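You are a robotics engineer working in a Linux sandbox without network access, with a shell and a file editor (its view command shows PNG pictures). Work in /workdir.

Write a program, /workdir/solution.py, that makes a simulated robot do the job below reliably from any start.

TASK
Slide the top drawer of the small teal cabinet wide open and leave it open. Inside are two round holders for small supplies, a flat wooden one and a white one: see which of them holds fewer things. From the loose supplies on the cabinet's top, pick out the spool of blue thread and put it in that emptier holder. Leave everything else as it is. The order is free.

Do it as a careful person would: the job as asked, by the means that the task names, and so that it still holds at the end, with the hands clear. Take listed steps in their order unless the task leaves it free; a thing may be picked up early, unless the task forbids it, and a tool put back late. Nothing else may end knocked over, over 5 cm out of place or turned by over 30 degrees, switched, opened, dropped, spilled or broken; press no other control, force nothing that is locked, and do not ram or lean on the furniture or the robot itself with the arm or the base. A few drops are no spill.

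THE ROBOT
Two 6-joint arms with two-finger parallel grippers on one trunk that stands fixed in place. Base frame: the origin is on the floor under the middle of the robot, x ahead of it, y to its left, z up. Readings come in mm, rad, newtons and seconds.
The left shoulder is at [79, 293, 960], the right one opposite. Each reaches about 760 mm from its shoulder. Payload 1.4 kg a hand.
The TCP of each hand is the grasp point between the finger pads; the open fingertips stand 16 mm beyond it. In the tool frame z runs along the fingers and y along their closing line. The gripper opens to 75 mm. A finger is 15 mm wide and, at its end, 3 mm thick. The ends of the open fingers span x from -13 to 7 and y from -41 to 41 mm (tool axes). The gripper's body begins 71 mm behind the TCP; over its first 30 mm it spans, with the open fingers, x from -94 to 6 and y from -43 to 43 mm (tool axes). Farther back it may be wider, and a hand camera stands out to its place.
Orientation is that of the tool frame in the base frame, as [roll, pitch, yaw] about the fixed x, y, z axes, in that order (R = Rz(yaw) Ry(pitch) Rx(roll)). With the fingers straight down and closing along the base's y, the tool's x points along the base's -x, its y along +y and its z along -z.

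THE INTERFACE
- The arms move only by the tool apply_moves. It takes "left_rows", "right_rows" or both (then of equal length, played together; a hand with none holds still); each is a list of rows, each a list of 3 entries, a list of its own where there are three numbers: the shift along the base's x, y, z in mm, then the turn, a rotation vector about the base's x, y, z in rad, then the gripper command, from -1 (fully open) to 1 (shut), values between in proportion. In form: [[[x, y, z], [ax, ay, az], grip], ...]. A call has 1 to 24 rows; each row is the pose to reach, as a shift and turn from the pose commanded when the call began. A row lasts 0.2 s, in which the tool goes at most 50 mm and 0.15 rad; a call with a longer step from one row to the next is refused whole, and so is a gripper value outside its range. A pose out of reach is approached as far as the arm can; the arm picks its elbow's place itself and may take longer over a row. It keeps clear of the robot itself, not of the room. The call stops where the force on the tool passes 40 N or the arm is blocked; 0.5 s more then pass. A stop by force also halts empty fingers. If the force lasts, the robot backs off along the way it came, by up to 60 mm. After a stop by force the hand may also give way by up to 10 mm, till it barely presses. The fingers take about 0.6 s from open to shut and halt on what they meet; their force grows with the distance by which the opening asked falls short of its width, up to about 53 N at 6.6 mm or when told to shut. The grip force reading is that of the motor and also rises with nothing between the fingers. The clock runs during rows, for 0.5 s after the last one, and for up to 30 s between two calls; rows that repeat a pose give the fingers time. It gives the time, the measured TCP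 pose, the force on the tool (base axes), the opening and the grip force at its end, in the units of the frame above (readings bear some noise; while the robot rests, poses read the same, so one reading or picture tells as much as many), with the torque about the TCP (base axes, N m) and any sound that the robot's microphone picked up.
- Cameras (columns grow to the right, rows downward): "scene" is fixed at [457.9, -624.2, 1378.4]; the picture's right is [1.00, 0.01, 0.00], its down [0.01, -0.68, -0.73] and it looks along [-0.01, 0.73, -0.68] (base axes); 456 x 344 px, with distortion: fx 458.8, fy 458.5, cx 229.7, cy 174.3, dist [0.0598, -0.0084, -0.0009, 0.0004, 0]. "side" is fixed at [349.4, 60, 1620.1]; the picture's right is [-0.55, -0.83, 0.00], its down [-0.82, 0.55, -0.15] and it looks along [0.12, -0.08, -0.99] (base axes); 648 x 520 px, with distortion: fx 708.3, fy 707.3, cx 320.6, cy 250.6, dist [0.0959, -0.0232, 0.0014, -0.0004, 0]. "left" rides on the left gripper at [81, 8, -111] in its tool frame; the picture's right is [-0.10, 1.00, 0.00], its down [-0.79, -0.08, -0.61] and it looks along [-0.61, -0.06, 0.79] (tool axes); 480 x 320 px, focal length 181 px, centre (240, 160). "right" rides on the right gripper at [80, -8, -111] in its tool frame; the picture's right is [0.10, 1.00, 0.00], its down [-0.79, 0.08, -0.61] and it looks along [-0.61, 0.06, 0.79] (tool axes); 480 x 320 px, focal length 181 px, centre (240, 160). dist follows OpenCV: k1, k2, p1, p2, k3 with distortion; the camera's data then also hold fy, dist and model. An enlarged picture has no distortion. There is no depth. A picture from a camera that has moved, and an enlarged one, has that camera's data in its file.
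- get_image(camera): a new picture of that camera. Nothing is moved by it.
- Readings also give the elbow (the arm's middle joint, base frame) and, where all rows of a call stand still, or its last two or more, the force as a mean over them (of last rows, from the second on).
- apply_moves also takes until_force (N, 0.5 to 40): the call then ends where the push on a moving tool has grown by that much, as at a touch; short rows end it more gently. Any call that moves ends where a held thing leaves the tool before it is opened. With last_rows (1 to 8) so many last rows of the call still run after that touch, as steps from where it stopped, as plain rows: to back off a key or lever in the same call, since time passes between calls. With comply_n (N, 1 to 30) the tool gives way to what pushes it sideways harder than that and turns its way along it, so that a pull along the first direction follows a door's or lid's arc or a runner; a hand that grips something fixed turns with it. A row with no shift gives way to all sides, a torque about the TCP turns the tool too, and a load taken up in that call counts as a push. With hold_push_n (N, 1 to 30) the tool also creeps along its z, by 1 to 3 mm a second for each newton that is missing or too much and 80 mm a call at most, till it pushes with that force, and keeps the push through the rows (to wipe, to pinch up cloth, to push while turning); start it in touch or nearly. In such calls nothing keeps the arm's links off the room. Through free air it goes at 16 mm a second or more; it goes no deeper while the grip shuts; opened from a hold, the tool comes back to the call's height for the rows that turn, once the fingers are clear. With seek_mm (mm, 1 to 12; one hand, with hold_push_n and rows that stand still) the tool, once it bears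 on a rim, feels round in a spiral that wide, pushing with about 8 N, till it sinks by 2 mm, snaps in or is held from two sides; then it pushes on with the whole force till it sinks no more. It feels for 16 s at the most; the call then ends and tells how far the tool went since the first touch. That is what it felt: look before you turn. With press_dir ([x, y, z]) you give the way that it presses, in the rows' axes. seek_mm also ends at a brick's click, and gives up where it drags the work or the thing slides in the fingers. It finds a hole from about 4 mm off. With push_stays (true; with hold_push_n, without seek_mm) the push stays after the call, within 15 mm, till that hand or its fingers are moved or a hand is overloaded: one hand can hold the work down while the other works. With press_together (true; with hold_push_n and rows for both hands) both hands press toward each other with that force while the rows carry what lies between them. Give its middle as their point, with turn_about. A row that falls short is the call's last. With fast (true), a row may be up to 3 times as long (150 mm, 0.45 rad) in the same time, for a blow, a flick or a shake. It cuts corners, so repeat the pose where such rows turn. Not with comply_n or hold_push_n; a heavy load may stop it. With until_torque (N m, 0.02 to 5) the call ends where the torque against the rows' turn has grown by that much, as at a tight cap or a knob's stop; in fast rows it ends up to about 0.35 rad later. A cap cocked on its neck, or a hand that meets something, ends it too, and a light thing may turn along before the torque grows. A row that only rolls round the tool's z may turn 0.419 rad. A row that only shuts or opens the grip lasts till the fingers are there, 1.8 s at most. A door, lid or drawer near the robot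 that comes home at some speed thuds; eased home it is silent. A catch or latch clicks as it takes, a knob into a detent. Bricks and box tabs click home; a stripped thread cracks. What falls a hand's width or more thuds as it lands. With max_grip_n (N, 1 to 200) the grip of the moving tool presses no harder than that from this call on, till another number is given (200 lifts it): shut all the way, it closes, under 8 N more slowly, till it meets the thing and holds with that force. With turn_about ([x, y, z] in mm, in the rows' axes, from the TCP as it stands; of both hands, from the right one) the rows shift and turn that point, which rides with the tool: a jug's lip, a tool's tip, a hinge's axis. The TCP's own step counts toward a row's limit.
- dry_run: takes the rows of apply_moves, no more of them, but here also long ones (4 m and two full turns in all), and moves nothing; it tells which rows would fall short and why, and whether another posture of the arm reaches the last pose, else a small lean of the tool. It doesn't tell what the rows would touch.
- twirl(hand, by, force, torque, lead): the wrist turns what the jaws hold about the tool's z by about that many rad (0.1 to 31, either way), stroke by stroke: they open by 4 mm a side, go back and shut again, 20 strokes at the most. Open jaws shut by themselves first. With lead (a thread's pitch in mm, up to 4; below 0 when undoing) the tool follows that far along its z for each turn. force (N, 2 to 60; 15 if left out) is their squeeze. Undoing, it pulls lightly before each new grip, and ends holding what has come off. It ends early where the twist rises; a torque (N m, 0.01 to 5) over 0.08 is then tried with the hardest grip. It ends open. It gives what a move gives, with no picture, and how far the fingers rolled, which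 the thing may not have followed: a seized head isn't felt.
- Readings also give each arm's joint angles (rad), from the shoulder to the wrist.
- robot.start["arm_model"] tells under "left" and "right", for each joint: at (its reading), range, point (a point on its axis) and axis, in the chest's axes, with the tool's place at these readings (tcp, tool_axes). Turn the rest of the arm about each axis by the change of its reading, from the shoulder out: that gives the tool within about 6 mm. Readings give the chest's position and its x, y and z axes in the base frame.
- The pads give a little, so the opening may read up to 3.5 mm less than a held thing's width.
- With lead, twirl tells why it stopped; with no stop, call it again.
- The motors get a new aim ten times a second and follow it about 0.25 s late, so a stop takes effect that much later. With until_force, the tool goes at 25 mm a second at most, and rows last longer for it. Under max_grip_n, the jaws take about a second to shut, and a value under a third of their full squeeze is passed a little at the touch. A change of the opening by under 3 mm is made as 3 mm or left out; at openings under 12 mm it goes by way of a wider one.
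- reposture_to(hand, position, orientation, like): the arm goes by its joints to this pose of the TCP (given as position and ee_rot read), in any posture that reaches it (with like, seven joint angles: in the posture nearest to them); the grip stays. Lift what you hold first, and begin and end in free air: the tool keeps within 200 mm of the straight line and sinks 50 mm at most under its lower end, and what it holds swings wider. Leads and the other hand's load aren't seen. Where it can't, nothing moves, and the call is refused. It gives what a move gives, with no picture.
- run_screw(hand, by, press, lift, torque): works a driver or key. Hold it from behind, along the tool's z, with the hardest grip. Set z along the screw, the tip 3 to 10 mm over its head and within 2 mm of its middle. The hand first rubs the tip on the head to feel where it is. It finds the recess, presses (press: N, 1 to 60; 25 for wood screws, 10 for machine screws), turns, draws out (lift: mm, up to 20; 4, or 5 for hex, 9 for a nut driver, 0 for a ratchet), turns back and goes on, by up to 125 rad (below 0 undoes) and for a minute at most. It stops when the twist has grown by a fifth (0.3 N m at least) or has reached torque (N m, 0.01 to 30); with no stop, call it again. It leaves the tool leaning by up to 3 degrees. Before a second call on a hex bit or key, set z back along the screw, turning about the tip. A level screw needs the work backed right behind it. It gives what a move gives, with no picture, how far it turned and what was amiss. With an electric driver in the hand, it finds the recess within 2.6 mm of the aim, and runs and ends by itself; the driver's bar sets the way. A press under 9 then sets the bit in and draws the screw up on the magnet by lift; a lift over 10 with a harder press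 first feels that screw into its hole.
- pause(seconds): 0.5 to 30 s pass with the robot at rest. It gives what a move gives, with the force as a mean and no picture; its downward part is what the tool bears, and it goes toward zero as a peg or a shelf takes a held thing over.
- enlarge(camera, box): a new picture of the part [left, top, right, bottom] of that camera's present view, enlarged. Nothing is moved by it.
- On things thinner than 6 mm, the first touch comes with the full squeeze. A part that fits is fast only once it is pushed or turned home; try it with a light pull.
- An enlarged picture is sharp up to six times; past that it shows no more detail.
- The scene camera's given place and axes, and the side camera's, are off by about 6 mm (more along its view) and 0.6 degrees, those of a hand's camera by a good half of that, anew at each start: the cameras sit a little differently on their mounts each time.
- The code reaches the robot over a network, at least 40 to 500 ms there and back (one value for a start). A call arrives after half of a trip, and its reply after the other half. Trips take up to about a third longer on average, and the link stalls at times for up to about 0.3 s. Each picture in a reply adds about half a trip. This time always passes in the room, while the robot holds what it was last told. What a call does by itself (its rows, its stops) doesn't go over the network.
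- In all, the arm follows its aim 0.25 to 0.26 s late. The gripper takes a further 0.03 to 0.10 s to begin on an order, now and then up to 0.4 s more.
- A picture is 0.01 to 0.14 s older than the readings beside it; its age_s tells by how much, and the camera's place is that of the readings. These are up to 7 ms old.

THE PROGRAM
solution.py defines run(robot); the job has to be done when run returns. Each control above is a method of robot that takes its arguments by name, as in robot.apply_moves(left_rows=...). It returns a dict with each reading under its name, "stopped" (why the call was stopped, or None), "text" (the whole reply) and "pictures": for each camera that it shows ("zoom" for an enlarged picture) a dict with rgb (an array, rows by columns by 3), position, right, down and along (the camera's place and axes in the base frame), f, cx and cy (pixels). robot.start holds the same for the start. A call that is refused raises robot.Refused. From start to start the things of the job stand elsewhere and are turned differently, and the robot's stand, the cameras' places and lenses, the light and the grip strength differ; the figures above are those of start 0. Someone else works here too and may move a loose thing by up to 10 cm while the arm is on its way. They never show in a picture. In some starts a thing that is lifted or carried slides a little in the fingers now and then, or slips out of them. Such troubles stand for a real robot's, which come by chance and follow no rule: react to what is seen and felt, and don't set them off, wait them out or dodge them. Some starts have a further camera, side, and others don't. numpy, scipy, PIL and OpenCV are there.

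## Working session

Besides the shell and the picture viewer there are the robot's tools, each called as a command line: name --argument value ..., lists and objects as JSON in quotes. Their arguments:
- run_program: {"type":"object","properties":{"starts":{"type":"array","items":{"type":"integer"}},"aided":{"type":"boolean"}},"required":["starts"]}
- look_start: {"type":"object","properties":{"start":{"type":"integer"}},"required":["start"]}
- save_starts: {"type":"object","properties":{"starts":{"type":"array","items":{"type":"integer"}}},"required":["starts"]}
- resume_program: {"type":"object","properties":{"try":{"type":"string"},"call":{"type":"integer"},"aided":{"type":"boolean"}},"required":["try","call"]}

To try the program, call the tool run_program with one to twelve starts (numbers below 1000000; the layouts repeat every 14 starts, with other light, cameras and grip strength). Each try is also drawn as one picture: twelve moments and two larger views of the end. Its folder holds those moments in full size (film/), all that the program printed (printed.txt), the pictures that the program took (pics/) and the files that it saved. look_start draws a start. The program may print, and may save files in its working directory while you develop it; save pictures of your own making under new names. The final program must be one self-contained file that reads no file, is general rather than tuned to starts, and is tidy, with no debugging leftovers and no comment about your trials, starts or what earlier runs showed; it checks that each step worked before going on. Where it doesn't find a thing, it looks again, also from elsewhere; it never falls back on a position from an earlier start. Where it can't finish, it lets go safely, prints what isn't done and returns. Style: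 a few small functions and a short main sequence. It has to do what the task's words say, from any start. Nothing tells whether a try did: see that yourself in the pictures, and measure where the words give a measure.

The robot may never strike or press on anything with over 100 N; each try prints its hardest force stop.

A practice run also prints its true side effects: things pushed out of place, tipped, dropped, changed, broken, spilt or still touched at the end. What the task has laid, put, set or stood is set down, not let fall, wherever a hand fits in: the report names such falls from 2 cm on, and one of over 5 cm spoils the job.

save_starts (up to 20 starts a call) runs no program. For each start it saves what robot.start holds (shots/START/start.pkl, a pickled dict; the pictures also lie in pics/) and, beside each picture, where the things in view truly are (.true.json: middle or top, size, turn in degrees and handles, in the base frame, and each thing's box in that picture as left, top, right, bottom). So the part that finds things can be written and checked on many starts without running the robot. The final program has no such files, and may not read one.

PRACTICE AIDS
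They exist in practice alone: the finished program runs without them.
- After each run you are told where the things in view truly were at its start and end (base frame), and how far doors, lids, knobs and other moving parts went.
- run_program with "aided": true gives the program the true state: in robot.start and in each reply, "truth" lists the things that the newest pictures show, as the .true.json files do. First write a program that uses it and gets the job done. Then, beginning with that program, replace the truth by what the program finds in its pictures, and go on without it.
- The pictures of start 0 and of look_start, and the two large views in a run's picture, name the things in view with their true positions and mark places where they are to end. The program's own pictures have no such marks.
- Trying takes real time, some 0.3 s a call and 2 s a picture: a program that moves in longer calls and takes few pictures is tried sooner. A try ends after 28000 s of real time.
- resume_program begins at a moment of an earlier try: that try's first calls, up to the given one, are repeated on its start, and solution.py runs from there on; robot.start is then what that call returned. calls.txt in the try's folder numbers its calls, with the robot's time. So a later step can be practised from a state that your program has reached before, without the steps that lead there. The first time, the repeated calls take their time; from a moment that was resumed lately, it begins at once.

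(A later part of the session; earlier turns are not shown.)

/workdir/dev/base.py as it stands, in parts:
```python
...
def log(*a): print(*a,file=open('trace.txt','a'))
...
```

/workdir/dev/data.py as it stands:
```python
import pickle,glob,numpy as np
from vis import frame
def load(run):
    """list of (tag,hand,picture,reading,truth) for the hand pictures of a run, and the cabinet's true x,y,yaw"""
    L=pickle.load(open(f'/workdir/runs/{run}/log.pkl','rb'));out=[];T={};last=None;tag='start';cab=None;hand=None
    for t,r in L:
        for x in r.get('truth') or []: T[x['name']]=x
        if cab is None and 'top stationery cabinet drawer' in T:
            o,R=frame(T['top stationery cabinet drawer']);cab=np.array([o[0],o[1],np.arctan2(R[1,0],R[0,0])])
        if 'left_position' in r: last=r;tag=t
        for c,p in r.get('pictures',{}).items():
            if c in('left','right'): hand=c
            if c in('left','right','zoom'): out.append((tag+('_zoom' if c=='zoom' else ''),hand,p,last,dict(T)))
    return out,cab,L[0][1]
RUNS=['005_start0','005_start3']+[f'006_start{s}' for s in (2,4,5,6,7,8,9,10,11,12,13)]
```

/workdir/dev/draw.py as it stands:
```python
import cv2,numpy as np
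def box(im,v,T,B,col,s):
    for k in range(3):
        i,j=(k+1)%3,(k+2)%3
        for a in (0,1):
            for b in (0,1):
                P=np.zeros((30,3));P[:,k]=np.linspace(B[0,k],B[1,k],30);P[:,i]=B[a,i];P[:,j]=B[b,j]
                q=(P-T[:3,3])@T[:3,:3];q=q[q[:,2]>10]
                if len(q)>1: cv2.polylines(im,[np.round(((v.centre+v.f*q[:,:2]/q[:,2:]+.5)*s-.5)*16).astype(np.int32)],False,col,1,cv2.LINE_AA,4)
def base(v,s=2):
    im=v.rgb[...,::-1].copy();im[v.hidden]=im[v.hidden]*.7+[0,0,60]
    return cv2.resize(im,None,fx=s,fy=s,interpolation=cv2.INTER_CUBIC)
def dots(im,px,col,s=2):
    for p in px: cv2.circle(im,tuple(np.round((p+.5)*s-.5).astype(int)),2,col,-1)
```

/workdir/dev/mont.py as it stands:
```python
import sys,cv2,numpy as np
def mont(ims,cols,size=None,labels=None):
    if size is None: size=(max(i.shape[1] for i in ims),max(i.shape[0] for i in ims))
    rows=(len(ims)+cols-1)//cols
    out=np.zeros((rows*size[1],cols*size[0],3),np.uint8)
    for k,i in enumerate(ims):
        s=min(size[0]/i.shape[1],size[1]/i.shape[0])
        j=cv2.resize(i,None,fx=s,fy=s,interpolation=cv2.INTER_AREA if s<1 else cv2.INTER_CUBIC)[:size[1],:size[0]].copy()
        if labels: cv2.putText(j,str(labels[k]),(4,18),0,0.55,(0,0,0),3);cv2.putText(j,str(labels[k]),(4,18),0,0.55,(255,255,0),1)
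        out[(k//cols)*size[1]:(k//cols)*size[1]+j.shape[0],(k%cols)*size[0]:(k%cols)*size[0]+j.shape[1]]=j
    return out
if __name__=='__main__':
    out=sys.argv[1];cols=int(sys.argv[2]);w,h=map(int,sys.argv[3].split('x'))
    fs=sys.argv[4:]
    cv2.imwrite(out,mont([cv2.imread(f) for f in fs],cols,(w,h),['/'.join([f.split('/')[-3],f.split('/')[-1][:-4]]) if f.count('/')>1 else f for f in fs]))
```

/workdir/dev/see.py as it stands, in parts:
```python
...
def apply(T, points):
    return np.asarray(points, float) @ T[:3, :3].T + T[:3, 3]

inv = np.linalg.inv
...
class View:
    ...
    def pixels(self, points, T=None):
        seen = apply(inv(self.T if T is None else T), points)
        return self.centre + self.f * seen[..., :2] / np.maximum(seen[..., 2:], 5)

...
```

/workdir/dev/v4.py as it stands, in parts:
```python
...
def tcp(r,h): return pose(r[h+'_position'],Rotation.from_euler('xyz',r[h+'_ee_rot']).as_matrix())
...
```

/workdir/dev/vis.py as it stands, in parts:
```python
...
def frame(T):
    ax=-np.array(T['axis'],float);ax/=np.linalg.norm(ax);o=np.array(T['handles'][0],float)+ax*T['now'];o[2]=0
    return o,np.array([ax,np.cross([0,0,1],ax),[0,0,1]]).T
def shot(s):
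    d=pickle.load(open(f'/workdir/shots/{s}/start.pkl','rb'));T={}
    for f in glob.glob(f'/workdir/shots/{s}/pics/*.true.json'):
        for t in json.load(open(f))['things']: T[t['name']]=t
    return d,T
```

View /workdir/viz/a.png

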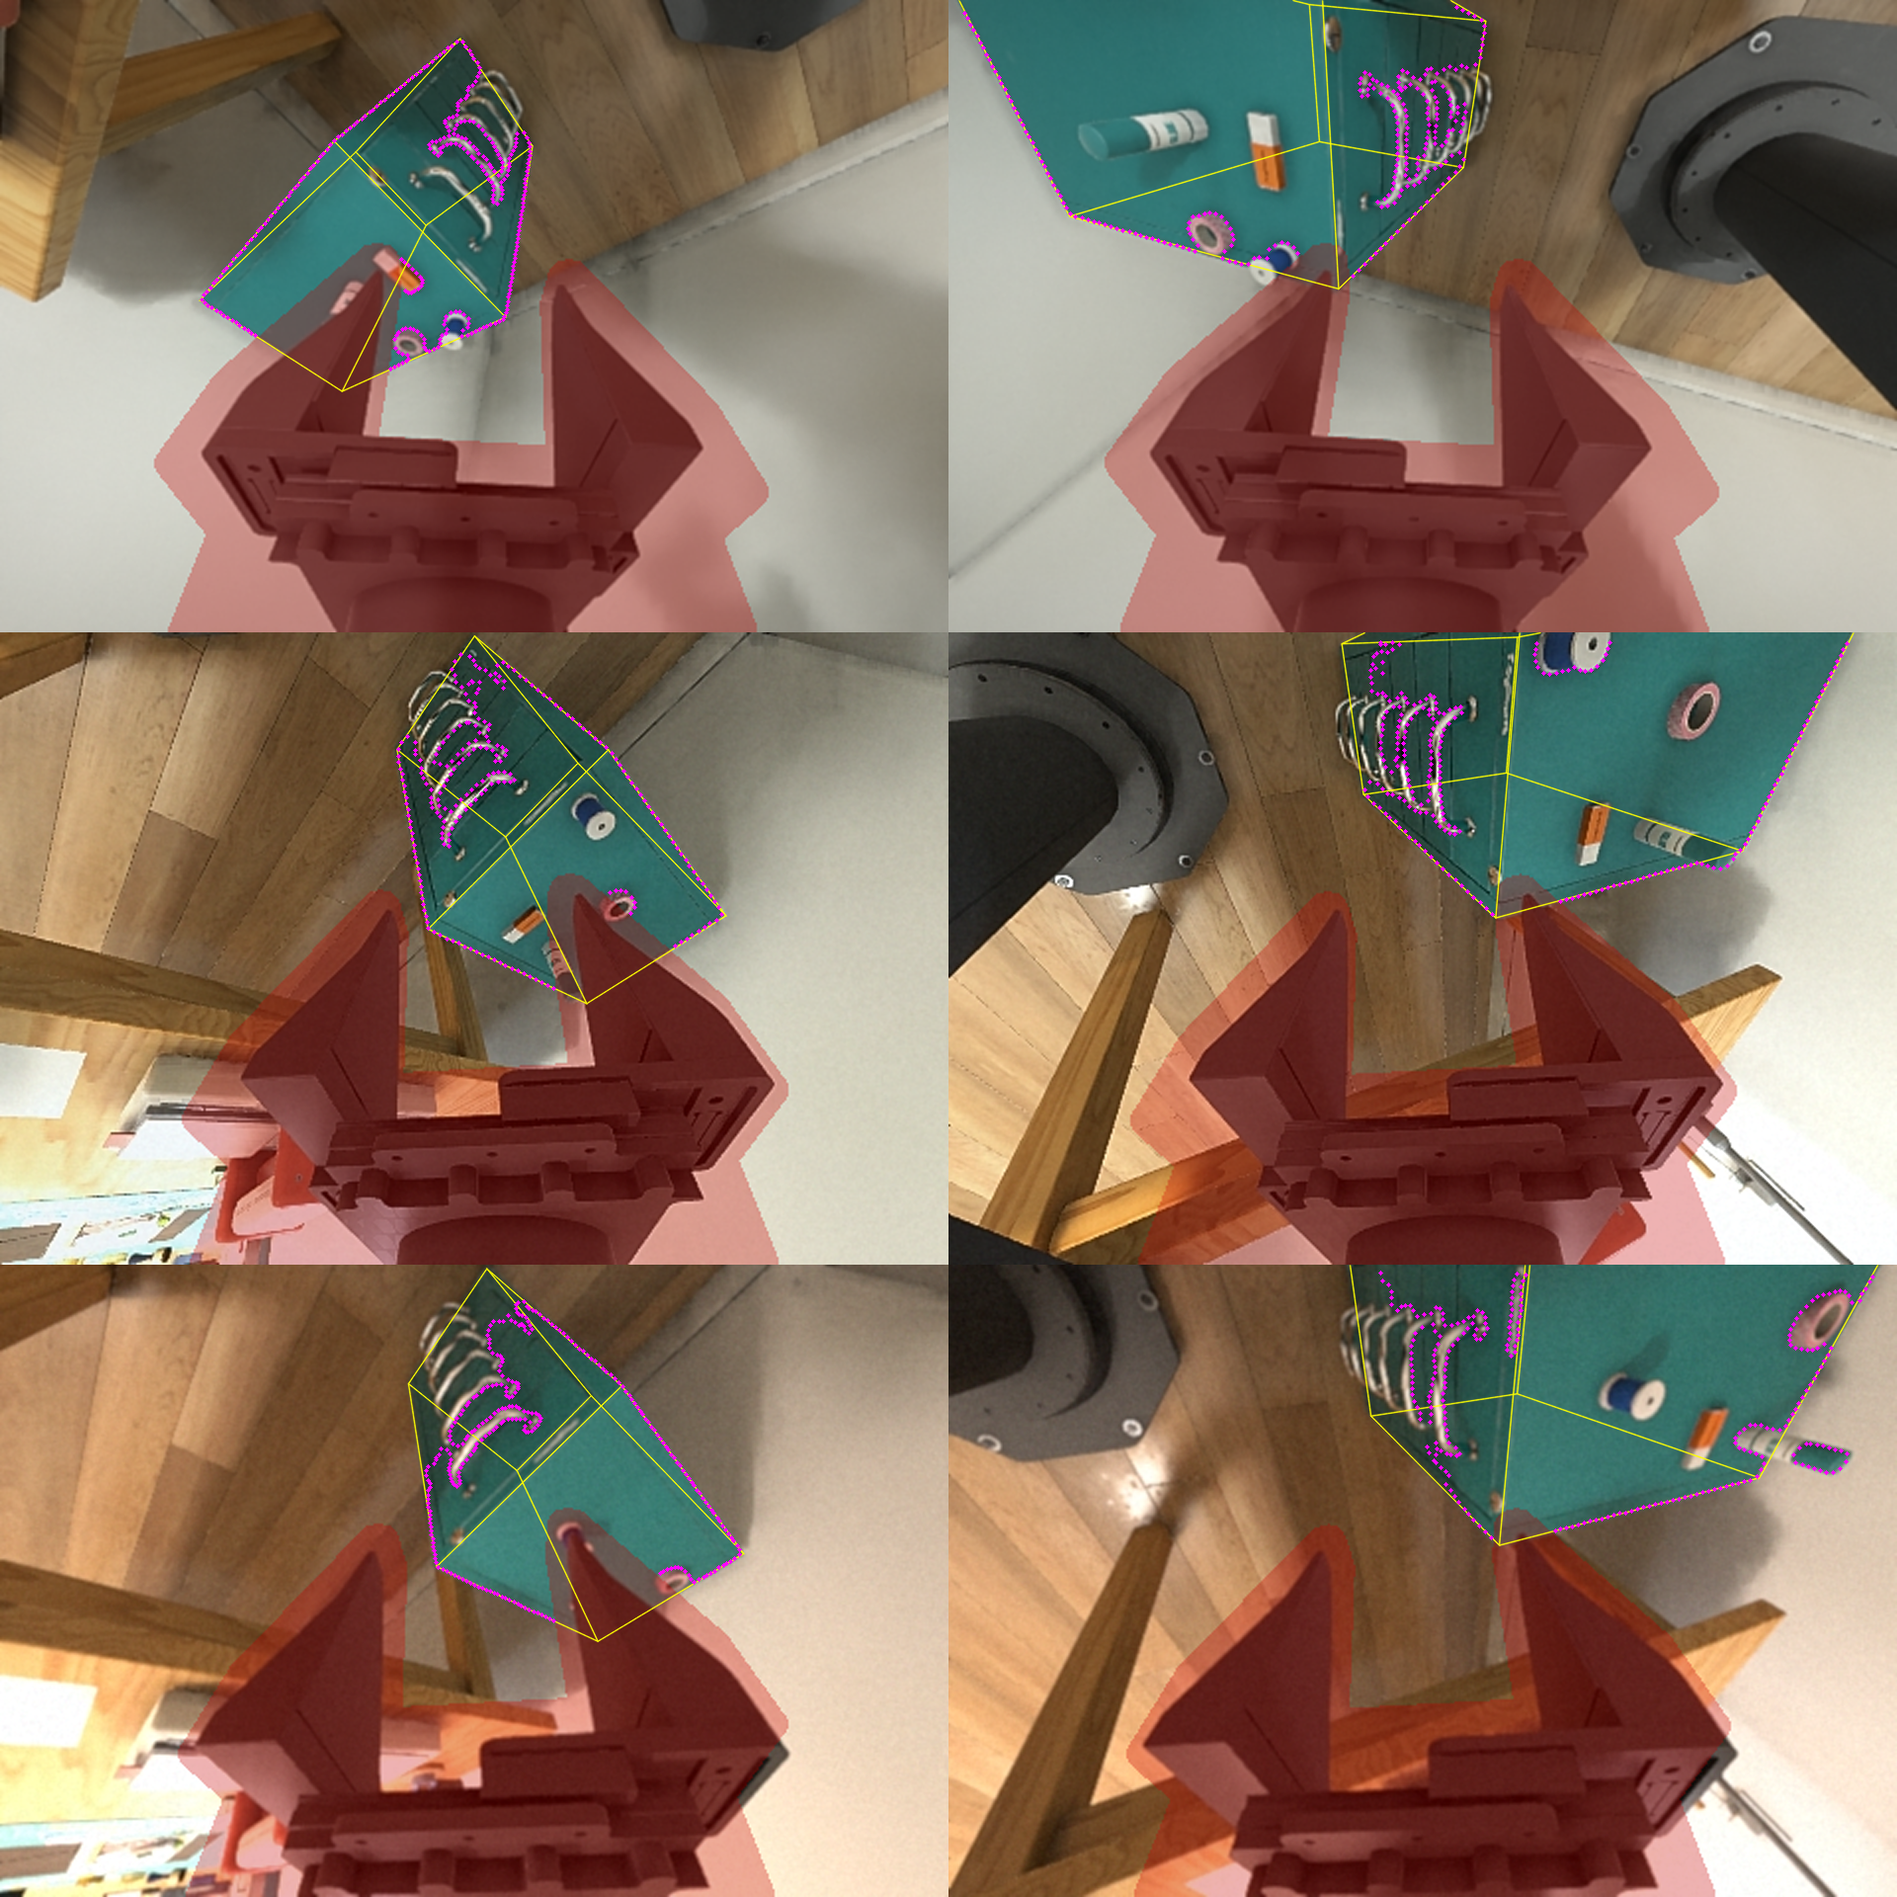

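```bash
cd /workdir/dev && cat > v7.py <<'E'
from v4 import *
from data import *
from mont import mont
def gains(rgb):
    px=rgb[::3,::3].reshape(-1,3).astype(float);g=np.ones(3)
    for lim in(0.3,0.2,0.12):
        c=px*g;grey=px[(np.ptp(c,axis=1)<lim*c.max(1))&(px.max(1)<245)]
        m=grey.mean(0);g=m.mean()/m
    return g
ims=[]
pics=[]
for s in (2,16,5,9,1001,1003,20,23):
    d,T=shot(s);pics+=[d['pictures'][c] for c in('scene','left','right')]
for run in RUNS[2:8]:
    D,cab,st=load(run)
    pics+=[p for tag,h,p,r,T in D if tag in('look0','over')]
for p in pics:
    g=gains(p['rgb']);c=cv2.GaussianBlur((p['rgb']*g).astype(np.float32),(0,0),.8);r,gg,b=np.moveaxis(c,-1,0)
    teal=(gg-r-np.maximum(0,b-1.1*gg)*1.5-np.maximum(0,r-b))/(gg+15)>.15
    blue=(b-np.maximum(r,gg))/(b+15)>.25
    im=np.clip(c[...,::-1],0,255).astype(np.uint8).copy()
    e=teal&~(cv2.erode(teal.astype(np.uint8),np.ones((3,3)))>0);im[e]=(255,0,255);im[blue]=(0,255,255)
    ims.append(im)
cv2.imwrite('../viz/a.png',mont(ims,6,(330,230)))
E
python3 v7.py
```

```text
(no output)
```

View /workdir/viz/a.png

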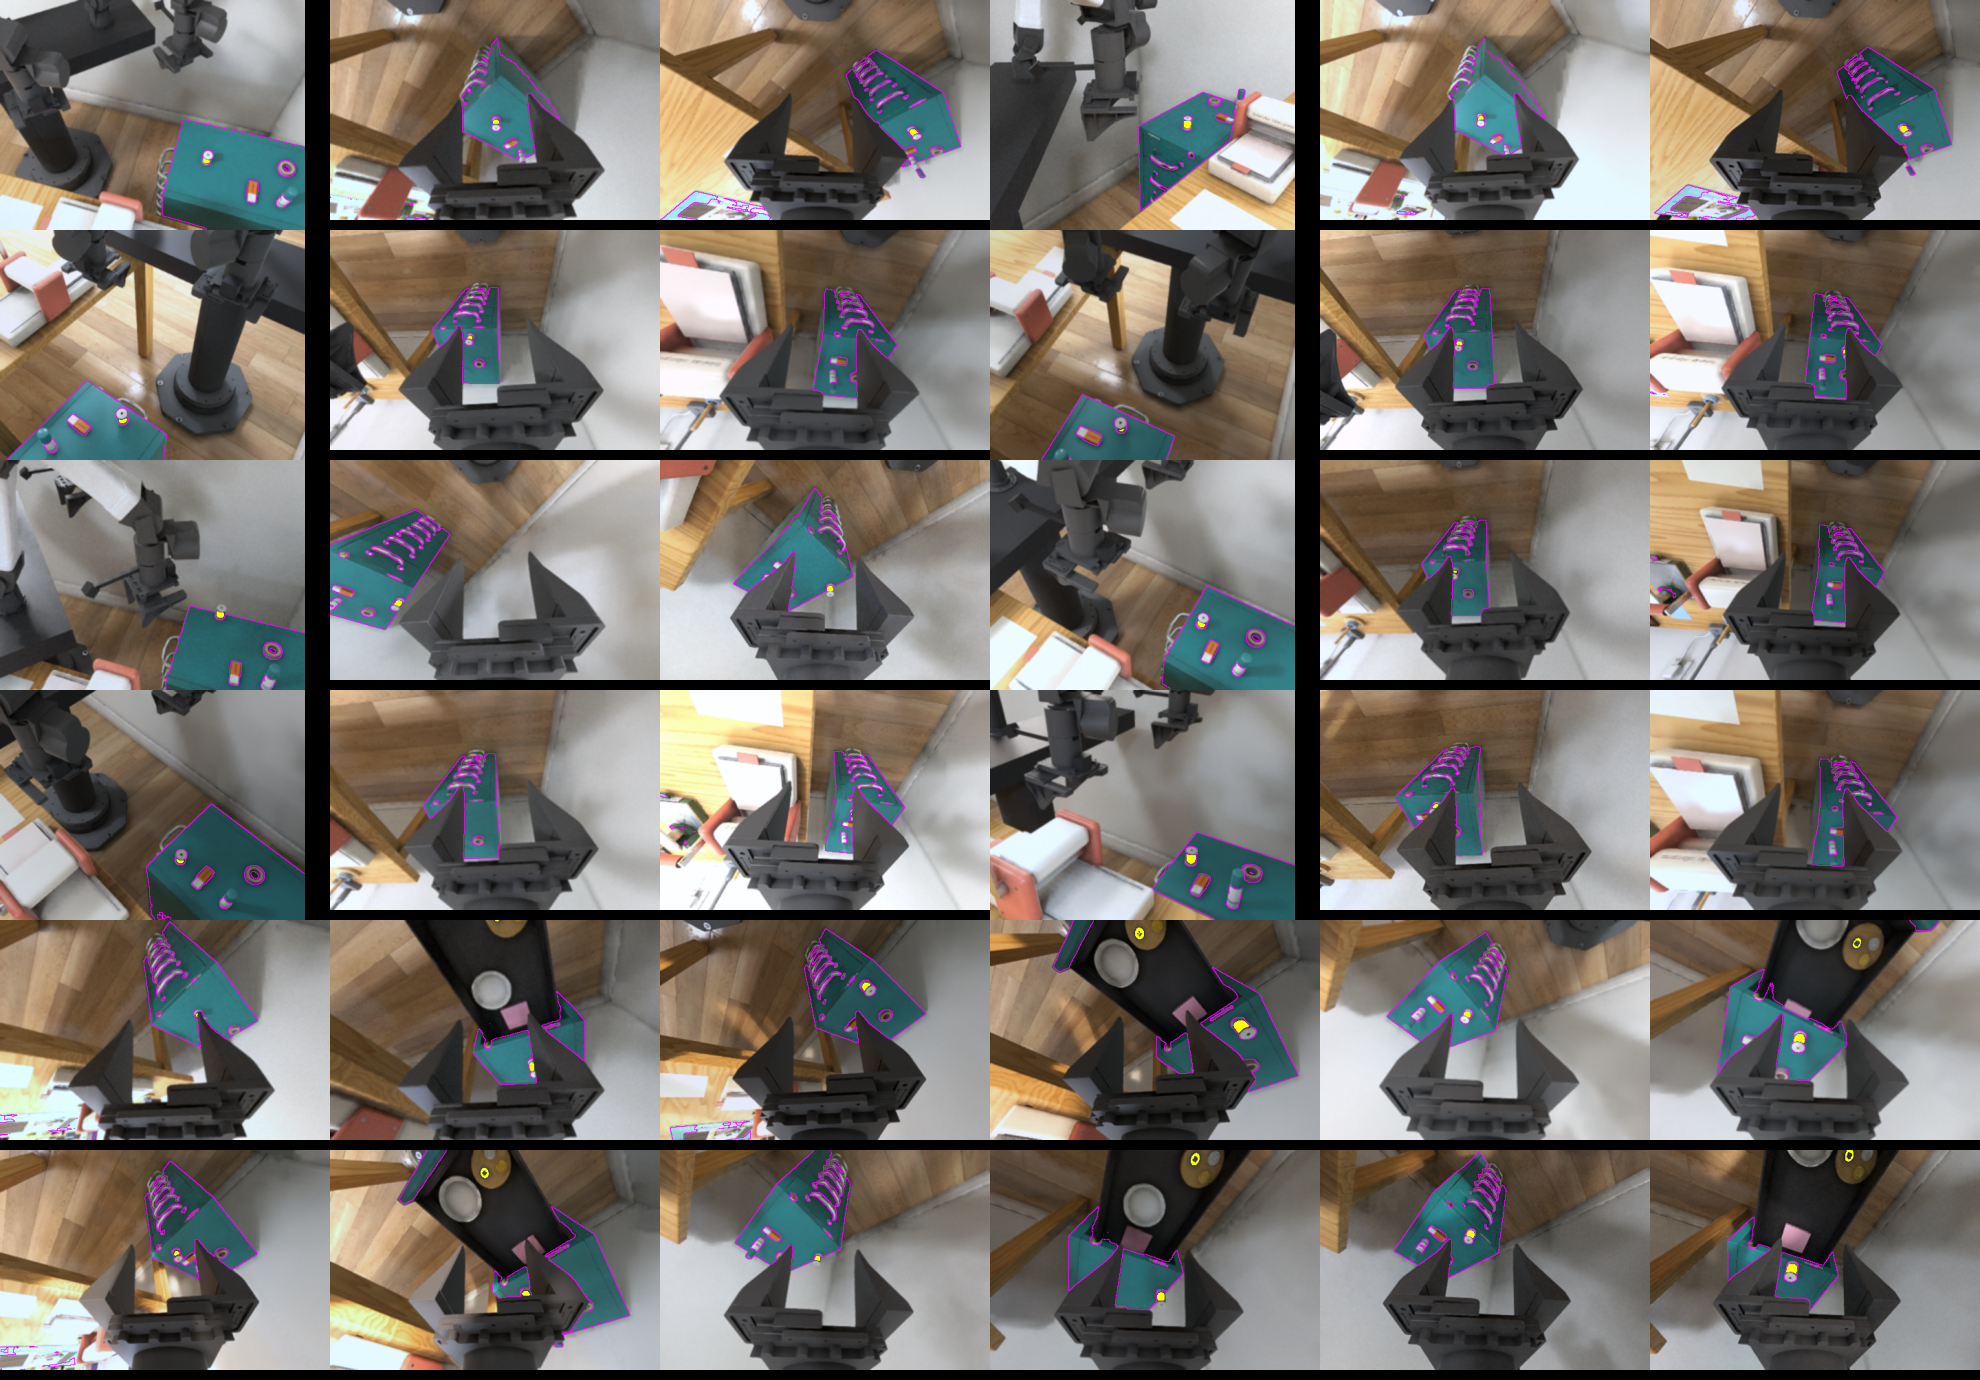

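```bash
cd /workdir/dev && cat > v8.py <<'E'
from v4 import *
from data import *
from mont import mont
import draw
# camera body and hand in the fixed cameras
L=pickle.load(open('../runs/010_start10/log.pkl','rb'));last=None;ims=[]
for t,r in L:
    if 'left_position' in r: last=r
D=[(last,L[-2][1]['pictures']['scene'],'left')]
for run in('006_start8','005_start0','006_start11'):
    L=pickle.load(open(f'../runs/{run}/log.pkl','rb'))
    last=[r for t,r in L if 'left_position' in r][-1]
    D.append((last,L[-1][1]['pictures']['scene'],'right'))
for s in (1001,23):
    d,T=shot(s);D.append((d,d['pictures']['scene'],'right'))
for r,p,h in D:
    v=View(p);H=tcp(r,h);T=inv(H)@v.T;im=draw.base(v,3)
    y=8 if h=='left' else -8
    draw.box(im,v,T,np.array([[65,y-15,-126],[95,y+15,-96.]]),(0,255,255),3)
    draw.box(im,v,T,np.array([[-94,-43,-101],[6,43,-71.]]),(0,255,0),3)
    draw.box(im,v,T,np.array([[-80,-35,-240],[-10,35,-101.]]),(255,255,0),3)
    draw.dots(im,v.pixels(apply(H,[[80,y,-111],[0,0,0]])),(0,0,255),3)
    ims.append(im)
cv2.imwrite('../viz/a.png',mont(ims,3,(660,500)))
E
python3 v8.py; cd ..; python3 dev/mont.py viz/b.png 3 640x427 runs/006_start8/pics/041_zoom.png runs/006_start4/pics/041_zoom.png runs/006_start2/pics/041_zoom.png runs/006_start4/pics/026_zoom.png runs/006_start2/pics/026_zoom.png runs/006_start11/pics/026_zoom.png
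```

```text
[ WARN:0@0.030] global loadsave.cpp:275 findDecoder imread_('runs/006_start2/pics/041_zoom.png'): can't open/read file: check file path/integrity
[ WARN:0@0.030] global loadsave.cpp:275 findDecoder imread_('runs/006_start4/pics/026_zoom.png'): can't open/read file: check file path/integrity
[ WARN:0@0.039] global loadsave.cpp:275 findDecoder imread_('runs/006_start11/pics/026_zoom.png'): can't open/read file: check file path/integrity
Traceback (most recent call last):
  File "/workdir/dev/mont.py", line 15, in <module>
    cv2.imwrite(out,mont([cv2.imread(f) for f in fs],cols,(w,h),['/'.join([f.split('/')[-3],f.split('/')[-1][:-4]]) if f.count('/')>1 else f for f in fs]))
                    ~~~~^^^^^^^^^^^^^^^^^^^^^^^^^^^^^^^^^^^^^^^^^^^^^^^^^^^^^^^^^^^^^^^^^^^^^^^^^^^^^^^^^^^^^^^^^^^^^^^^^^^^^^^^^^^^^^^^^^^^^^^^^^^^^^^^^^
  File "/workdir/dev/mont.py", line 7, in mont
    s=min(size[0]/i.shape[1],size[1]/i.shape[0])
                  ^^^^^^^
AttributeError: 'NoneType' object has no attribute 'shape'
```

View /workdir/viz/a.png

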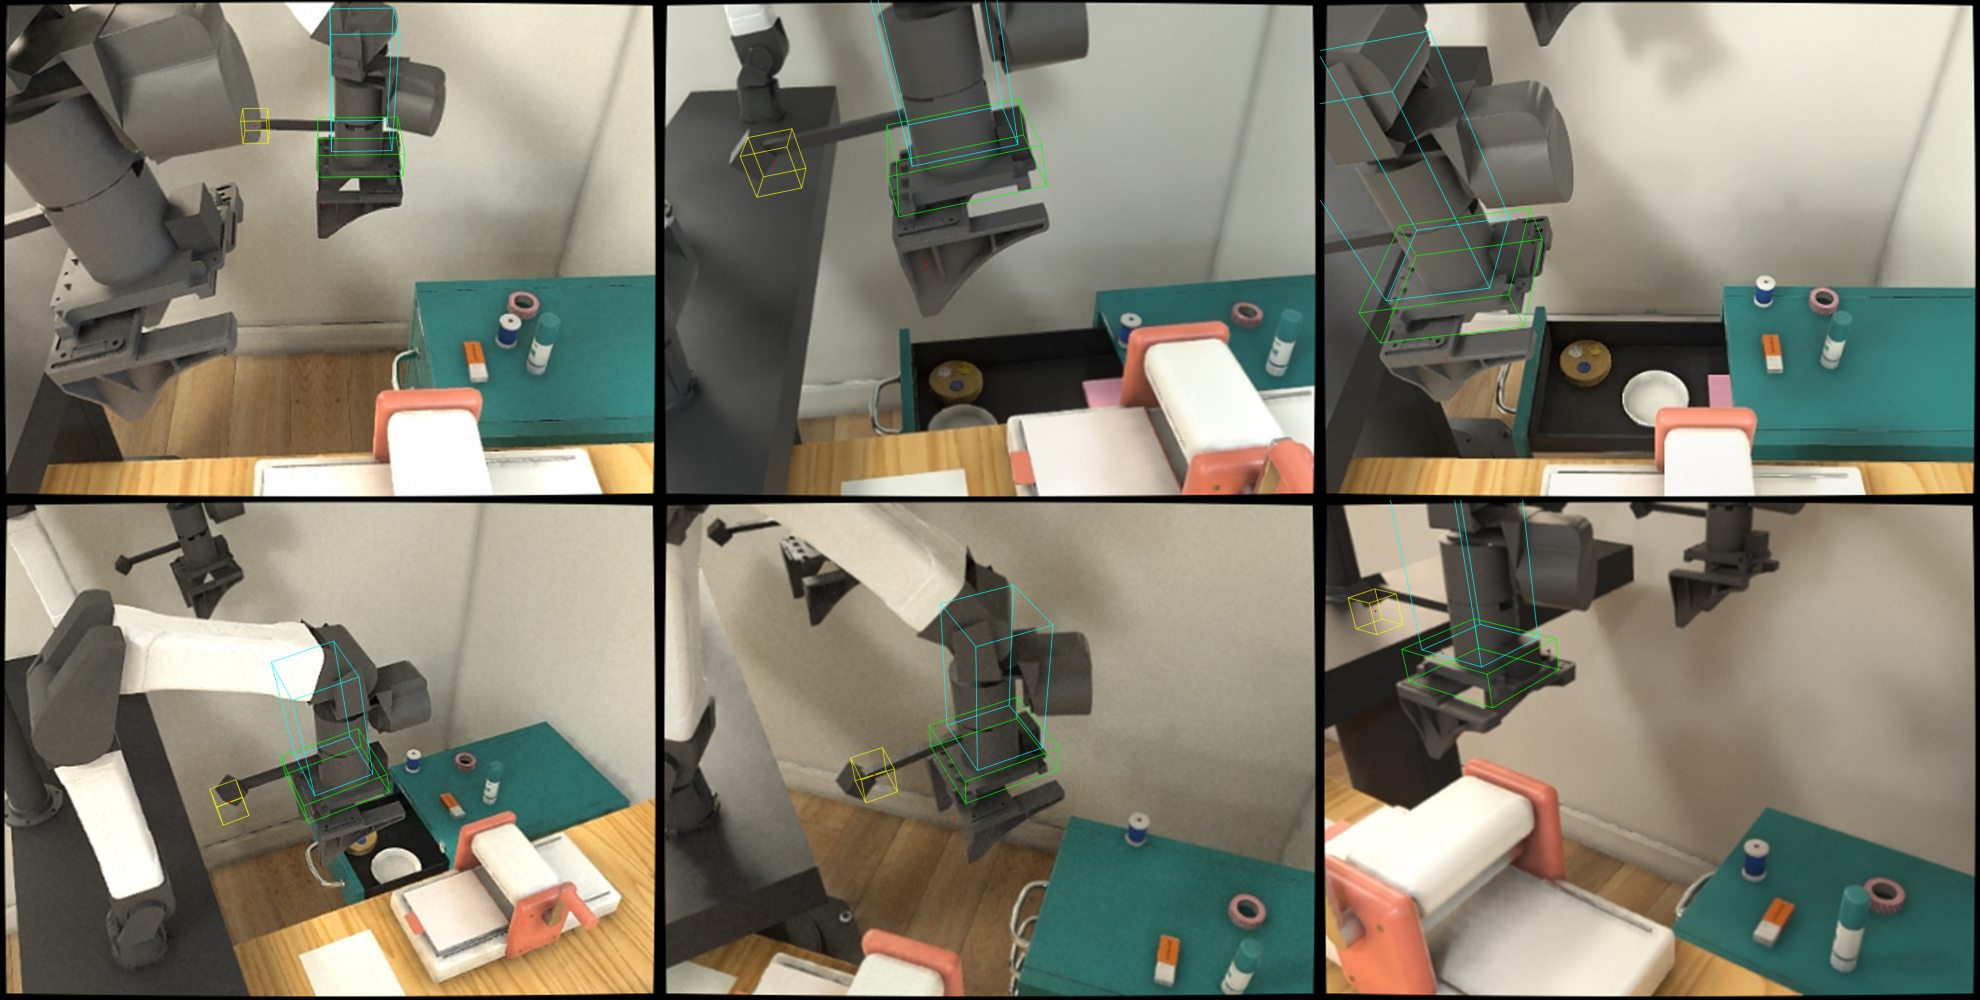

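View /workdir/viz/b.png

```text
The path /workdir/viz/b.png does not exist. Please provide a valid path.
```

```bash
cd /workdir/dev && cat > p1.py <<'E'
"""Open the teal cabinet's top drawer and put the spool of blue thread into the emptier holder.

Lengths are in mm. Poses are 4x4 matrices in the cabinet's frame: the origin is on the floor
under the handle of the shut top drawer, x points into the cabinet, y to the left and z up.
"""
import itertools
import re
from collections import namedtuple

import cv2
import numpy as np
from scipy.optimize import least_squares
from scipy.spatial.transform import Rotation

# The cabinet as boxes [low corner, high corner], with the drawer shut.
BODY = np.array([[40., -140, 0], [440, 140, 620]])
PANEL = np.array([[40., -116, 495], [56, 116, 589]])
HANDLE = np.array([[-6., -60, 546], [40, 60, 558]])
TRAY = np.array([[56., -100, 515], [400, 100, 580]])
TOP, FLOOR, RIM = BODY[1, 2], TRAY[0, 2], 539
SEAT = {'white': 518, 'wooden': 541}  # the height at which a thing rests in each holder
THREAD, FLANGE = (12.6, 17.5), (14, 21.5)  # the spool's radii and half lengths

# The hand in the tool frame; a finger's y counts outward from its pad.
FINGER_BACK = np.array([[6.5, 1.5, 15.5], [8, 6.5, -13], [6, 24, -51], [5, 24, -67]])
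FINGER_PAD = np.array([[-3., 0, 16], [-25, 0, -10], [-45, 0, -38], [-90, 0, -67]])
PALM = np.array([[-94., -43, -240], [6, 43, -71]])
CAMERA = np.array([[70., -20, -133], [100, 20, -103]])
CAMERA_ROD = np.array([[6., -12, -126], [70, 12, -112]])

X, Y, Z = np.eye(3)
Spool = namedtuple('Spool', 'centre axis')
Holder = namedtuple('Holder', 'kind centre radius')
inv, norm = np.linalg.inv, np.linalg.norm


class Unfinished(Exception):
    """A step of the job could not be done."""


# ---------------------------------------------------------------- geometry

def unit(vectors):
    return vectors / norm(vectors, axis=-1, keepdims=True)


def turn(vector):
    return Rotation.from_rotvec(vector).as_matrix()


def pose(position, rotation=np.eye(3)):
    T = np.eye(4)
    T[:3, :3], T[:3, 3] = rotation, position
    return T


def apply(T, points):
    return np.asarray(points, float) @ T[:3, :3].T + T[:3, 3]


def nudged(T, delta):
    """The pose shifted by delta[:3] and turned in its place by delta[3:]."""
    return pose(T[:3, 3] + delta[:3], turn(delta[3:]) @ T[:3, :3])


def difference(start, goal):
    spin = Rotation.from_matrix(goal[:3, :3] @ start[:3, :3].T).as_rotvec()
    return np.r_[goal[:3, 3] - start[:3, 3], spin]


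def tool(position, azimuth, tilt, roll=0):
    """A tool pose whose fingers lean from straight down toward the azimuth (degrees)."""
    angles = [azimuth, 180 - tilt, roll]
    return pose(position, Rotation.from_euler('ZYZ', angles, degrees=True).as_matrix())


def corners(box):
    return np.array(list(itertools.product(*box.T)))


def cylinder(spool, radius, start, end):
    """Points round both ends of a cylinder on the spool's axis."""
    across = np.linalg.svd(spool.axis[None])[2][1:]
    angles = np.linspace(0, 2 * np.pi, 24, endpoint=False)
    ring = spool.centre + radius * np.c_[np.cos(angles), np.sin(angles)] @ across
    return np.vstack([ring + start * spool.axis, ring + end * spool.axis])


def hand_parts(opening):
    """The corner points of the hand's convex parts in the tool frame."""
    edges = np.stack([FINGER_BACK, FINGER_BACK * [1, 0, 1], FINGER_PAD], 1) + Y * opening / 2
    pieces = [edges[k:k + 2].reshape(-1, 3) * [1, side, 1] for k in range(3) for side in (1, -1)]
    return pieces + [corners(PALM), corners(CAMERA), corners(CAMERA_ROD)]


def meeting_point(starts, rays):
    """The point nearest to several lines."""
    across = np.eye(3) - np.einsum('ni,nj->nij', rays, rays)
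    return np.linalg.lstsq(across.sum(0), np.einsum('nij,nj->i', across, starts), rcond=None)[0]


# ---------------------------------------------------------------- pictures

def grown(mask, pixels):
    """The mask grown by so many pixels, or shrunk if the number is negative."""
    disc = cv2.getStructuringElement(cv2.MORPH_ELLIPSE, (2 * abs(int(pixels)) + 1,) * 2)
    return (cv2.dilate if pixels > 0 else cv2.erode)(mask.astype(np.uint8), disc) > 0


def blobs(mask, least):
    """The connected parts of a mask that have more than so many pixels, largest first."""
    _, labels, stats, _ = cv2.connectedComponentsWithStats(mask.astype(np.uint8))
    areas = stats[1:, cv2.CC_STAT_AREA]
    return [labels == k + 1 for k in np.argsort(-areas) if areas[k] > least]


def middle(mask):
    return np.argwhere(mask).mean(0)[::-1]


def sample(image, pixels):
    """The image's values at a two-dimensional array of pixels; zero outside it."""
    return cv2.remap(image.astype(np.float32), pixels.astype(np.float32), None, cv2.INTER_LINEAR)


def white_balance(rgb):
    colours, gains = rgb[::3, ::3].reshape(-1, 3).astype(float), np.ones(3)
    for limit in (0.3, 0.2, 0.12):
        tinted = colours * gains
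        grey = colours[(np.ptp(tinted, axis=1) < limit * tinted.max(1)) & (colours.max(1) < 245)]
        if len(grey):
            gains = grey.mean() / grey.mean(0)
    return gains


class View:
    """A picture freed of distortion and colour cast. Its camera sits at anchor @ mount."""

    def __init__(self, picture, gains=None):
        rgb, self.f = np.ascontiguousarray(picture['rgb']), picture['f']
        self.centre = np.array([picture['cx'], picture['cy']]) - 0.5
        self.gains = white_balance(rgb) if gains is None else gains
        self.hidden = np.zeros(rgb.shape[:2], bool)
        if 'dist' in picture:
            ideal = np.array([[self.f, 0, self.centre[0]], [0, self.f, self.centre[1]], Z])
            lens = ideal + np.diag([0, picture['fy'] - self.f, 0])
            rgb, inside = (cv2.undistort(image, lens, np.array(picture['dist'], float), None, ideal)
                           for image in (rgb, np.ones(rgb.shape[:2], np.uint8)))
            self.hidden = grown(inside == 0, 4)
        self.rgb = cv2.GaussianBlur((rgb * self.gains).astype(np.float32), (0, 0), 0.7)
        axes = np.array([picture['right'], picture['down'], picture['along']]).T
        self.anchor = pose(picture['position'], Rotation.from_matrix(axes).as_matrix())
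        self.mount = np.eye(4)
        self.doubt = np.repeat([6, 0.011], 3)

    @property
    def camera(self):
        return self.anchor @ self.mount

    @property
    def eye(self):
        return self.camera[:3, 3]

    def rays(self, pixels, camera=None):
        flat = (np.asarray(pixels, float) - self.centre) / self.f
        own = unit(np.concatenate([flat, np.ones_like(flat[..., :1])], -1))
        return own @ (self.camera if camera is None else camera)[:3, :3].T

    def pixels(self, points):
        seen = apply(inv(self.camera), points)
        return self.centre + self.f * seen[..., :2] / np.maximum(seen[..., 2:], 5)

    def on_level(self, pixel, height):
        ray = self.rays(pixel)
        return self.eye + ray * (height - self.eye[2]) / ray[2]

    def cover(self, points):
        """The pixels that the convex hull of the points covers."""
        hull = cv2.convexHull(np.round(self.pixels(points) * 16).astype(np.int32))
        return cv2.fillConvexPoly(np.zeros(self.hidden.shape, np.uint8), hull, 1, shift=4) > 0


def teal(rgb):
    r, g, b = np.moveaxis(rgb, -1, 0)
    return g - r - 1.5 * np.maximum(0, b - 1.1 * g) - np.maximum(0, r - b) > 0.15 * (g + 15)


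def blue(rgb):
    return rgb[..., 2] - rgb[..., :2].max(-1) > 0.25 * (rgb[..., 2] + 15)


def pale(rgb):
    return np.ptp(rgb, axis=-1) < 0.22 * rgb.max(-1)


def wooden(rgb):
    r, g, b = np.moveaxis(rgb, -1, 0)
    return np.minimum(r, g) - b > 0.15 * (r + 15)


def mount_shift(view, opening):
    """How far a hand's camera sits from its given place, told by the edges of the fingers."""
    share = np.linspace(0.1, 0.9, 9)[:, None]
    points, alongs = [], []
    for edge, side, k in itertools.product((FINGER_BACK, FINGER_PAD), (1, -1), (0, 1)):
        start, end = (edge[k:k + 2] + Y * opening / 2) * [1, side, 1]
        points.append(apply(view.anchor, start + share * (end - start)))
        alongs.append(np.gradient(view.pixels(points[-1]), axis=0))
    points, normals = np.vstack(points), unit(np.vstack(alongs)) @ [[0, 1], [-1, 0]]
    best = np.zeros(3)
    for step in (0.8, 0.2):
        shifts = best + step * np.array(list(itertools.product(range(-10, 11), repeat=3)))
        pixels = view.pixels(points - (shifts @ view.anchor[:3, :3].T)[:, None])
        one, other = (np.log(sample(view.rgb, pixels + side * normals) + 10) for side in (1, -1))
        contrast = np.sqrt(norm(one - other, axis=-1)).mean(1)
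        best = shifts[np.argmax(contrast - 0.0004 * (shifts ** 2).sum(1))]
    return best


# ---------------------------------------------------------------- seeing the cabinet

def teal_outline(view):
    """Pixels on the outer edges of the teal patches, to a fraction of a pixel."""
    mask = grown(grown(teal(view.rgb) & (view.rgb[..., 0] < 140), -1), 1)
    contours, _ = cv2.findContours(mask.astype(np.uint8), cv2.RETR_EXTERNAL, cv2.CHAIN_APPROX_NONE)
    loops = [contour[:, 0] for contour in contours if cv2.contourArea(contour) > 300]
    unusable = grown(grown(mask, 8), -10) | grown(np.pad(view.hidden, 1, constant_values=1), 4)[1:-1, 1:-1]
    pixels = np.vstack(loops + [np.zeros((1, 2), int)])
    keep = np.flatnonzero(~unusable[pixels[:, 1], pixels[:, 0]])[::3]
    if len(keep) < 10:
        return np.zeros((0, 2))
    along = np.vstack([np.roll(loop, -3, 0) - np.roll(loop, 3, 0) for loop in loops])[keep]
    pixels, normals = pixels[keep], unit(along + 1e-6) @ [[0, 1], [-1, 0]]
    steps = np.arange(-3, 3.01, 0.25)
    profile = sample(view.rgb @ [-1, 0.5, 0.5], pixels[:, None] + steps[:, None] * normals[:, None])
    fall = profile[:, :-8] - profile[:, 8:]
    weight = np.maximum(fall - 0.6 * fall.max(1, keepdims=True), 0) + 1e-9
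    return pixels + normals * (weight @ steps[4:-4] / weight.sum(1))[:, None]


def passing_angle(eye, rays, box):
    """The angle by which each ray passes outside the box; negative where it hits."""
    axis, a, b = np.array(list(itertools.product(range(3), (0, 1), (0, 1)))).T
    i, j = (axis + 1) % 3, (axis + 2) % 3
    facing = np.array([eye < box[0], eye > box[1]])
    on_edge = np.eye(3)[i] * box[a, i][:, None] + np.eye(3)[j] * box[b, j][:, None]
    normals = unit(np.cross(np.eye(3)[axis], on_edge - eye)[facing[a, i] != facing[b, j]])
    normals *= np.sign(normals @ (eye - box.mean(0)))[:, None]
    return (rays @ normals.T).max(1, initial=-1)


def outline_gaps(view, outline, camera, slide):
    """How many pixels each outline point lies outside the cabinet or the drawer's front."""
    eye, rays = camera[:3, 3], view.rays(outline, camera)
    body, panel = (passing_angle(eye, rays, box) for box in (BODY, PANEL - X * slide))
    if slide > 40:
        body = np.where((abs(panel) < abs(body)) | (panel < 0), panel, body)
    return body * view.f


def fit_views(views, slide, freedom=0):
    """Moves the views, each within its doubt and all together by the freedom, till their teal
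    outlines match the cabinet. Gives the common move and the share of the outline that matches."""
    outlines = [teal_outline(view) for view in views]

    def unpack(x):
        common = nudged(np.eye(4), freedom * np.array([x[0], x[1], 0, 0, 0, x[2] / 250]))
        own = x[3:].reshape(-1, 6)
        return common, [common @ nudged(v.anchor, d * v.doubt) for v, d in zip(views, own)]

    def gaps(x):
        return np.concatenate([outline_gaps(view, outline, anchor @ view.mount, slide)
                               for view, outline, anchor in zip(views, outlines, unpack(x)[1])])

    def misfit(x, scale):
        gap = gaps(x) / scale
        soft = np.where(gap < 0, gap / np.sqrt(1 + gap ** 2), np.sqrt(np.log1p(gap ** 2)))
        return np.r_[0.6 * scale ** 0.25 * soft, x]

    x = np.zeros(3 + 6 * len(views))
    for scale in (40, 15, 6, 2.5, 1)[0 if freedom else 1:]:
        x = least_squares(misfit, x, args=(scale,), max_nfev=15, ftol=1e-4).x
    matched = abs(gaps(x)) < 1.5
    common, anchors = unpack(x)
    for view, anchor in zip(views, anchors):
        view.anchor = anchor
    return common, matched.sum() / max(len(matched), 60)


def drawer_slide(view):
    """How far the drawer's teal front stands out of the cabinet."""
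    rays = view.rays(teal_outline(view))
    rays = rays[passing_angle(view.eye, rays, BODY) * view.f > 6]
    slides = np.arange(0, 340, 2)
    votes = [np.sum(np.exp(-(passing_angle(view.eye, rays, PANEL - X * slide) * view.f / 3) ** 2))
             for slide in slides]
    return slides[np.argmax(votes)] if max(votes) > 12 else 0
E
cat > t3.py <<'E'
# finger edges: refine the model on all start pictures
import p1,os,time
from p1 import *
from vis import shot
np.set_printoptions(precision=2,suppress=True,linewidth=200)
def tcp(r,h): return pose(r[h+'_position'],Rotation.from_euler('xyz',r[h+'_ee_rot']).as_matrix())
def hv(pic,r,h):
    v=View(pic);v.mount=inv(tcp(r,h))@v.anchor;v.anchor=tcp(r,h);return v
if __name__=='__main__':
  V=[];S=[]
  for s in sorted(map(int,os.listdir('../shots'))):
    d,T=shot(s)
    for h in('left','right'):
        v=hv(d['pictures'][h],d,h);t=time.time();sh=mount_shift(v,d[h+'_opening']);S.append(sh);v.mount=pose(sh)@v.mount;V.append(v)
  S=np.array(S);print(S[::2].mean(0),S[::2].std(0),S[1::2].mean(0),S[1::2].std(0),abs(S).max(0),time.time()-t)
  from mont import mont
  ims=[]
  for v in V[:30]:
    im=cv2.resize(np.clip(v.rgb[...,::-1]*1.5,0,255).astype(np.uint8),None,fx=3,fy=3,interpolation=cv2.INTER_CUBIC)
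    for e in(FINGER_BACK,FINGER_PAD):
        for sd in(1,-1):
            px=v.pixels(apply(v.anchor,(e+Y*37.5)*[1,sd,1]));cv2.polylines(im,[np.round(((px+.5)*3-.5)*16).astype(np.int32)],False,(0,255,255),1,cv2.LINE_AA,4)
    ims.append(im[330:780,270:1170])
  cv2.imwrite('../viz/a.png',mont(ims[:12],3,(660,330)))
E
python3 t3.py
```

```text
[-0.45 -0.11  3.39] [3.12 2.01 3.13] [-0.19 -0.08  1.85] [3.05 2.1  2.91] [ 9.2  4.4 10. ] 0.15781044960021973
```

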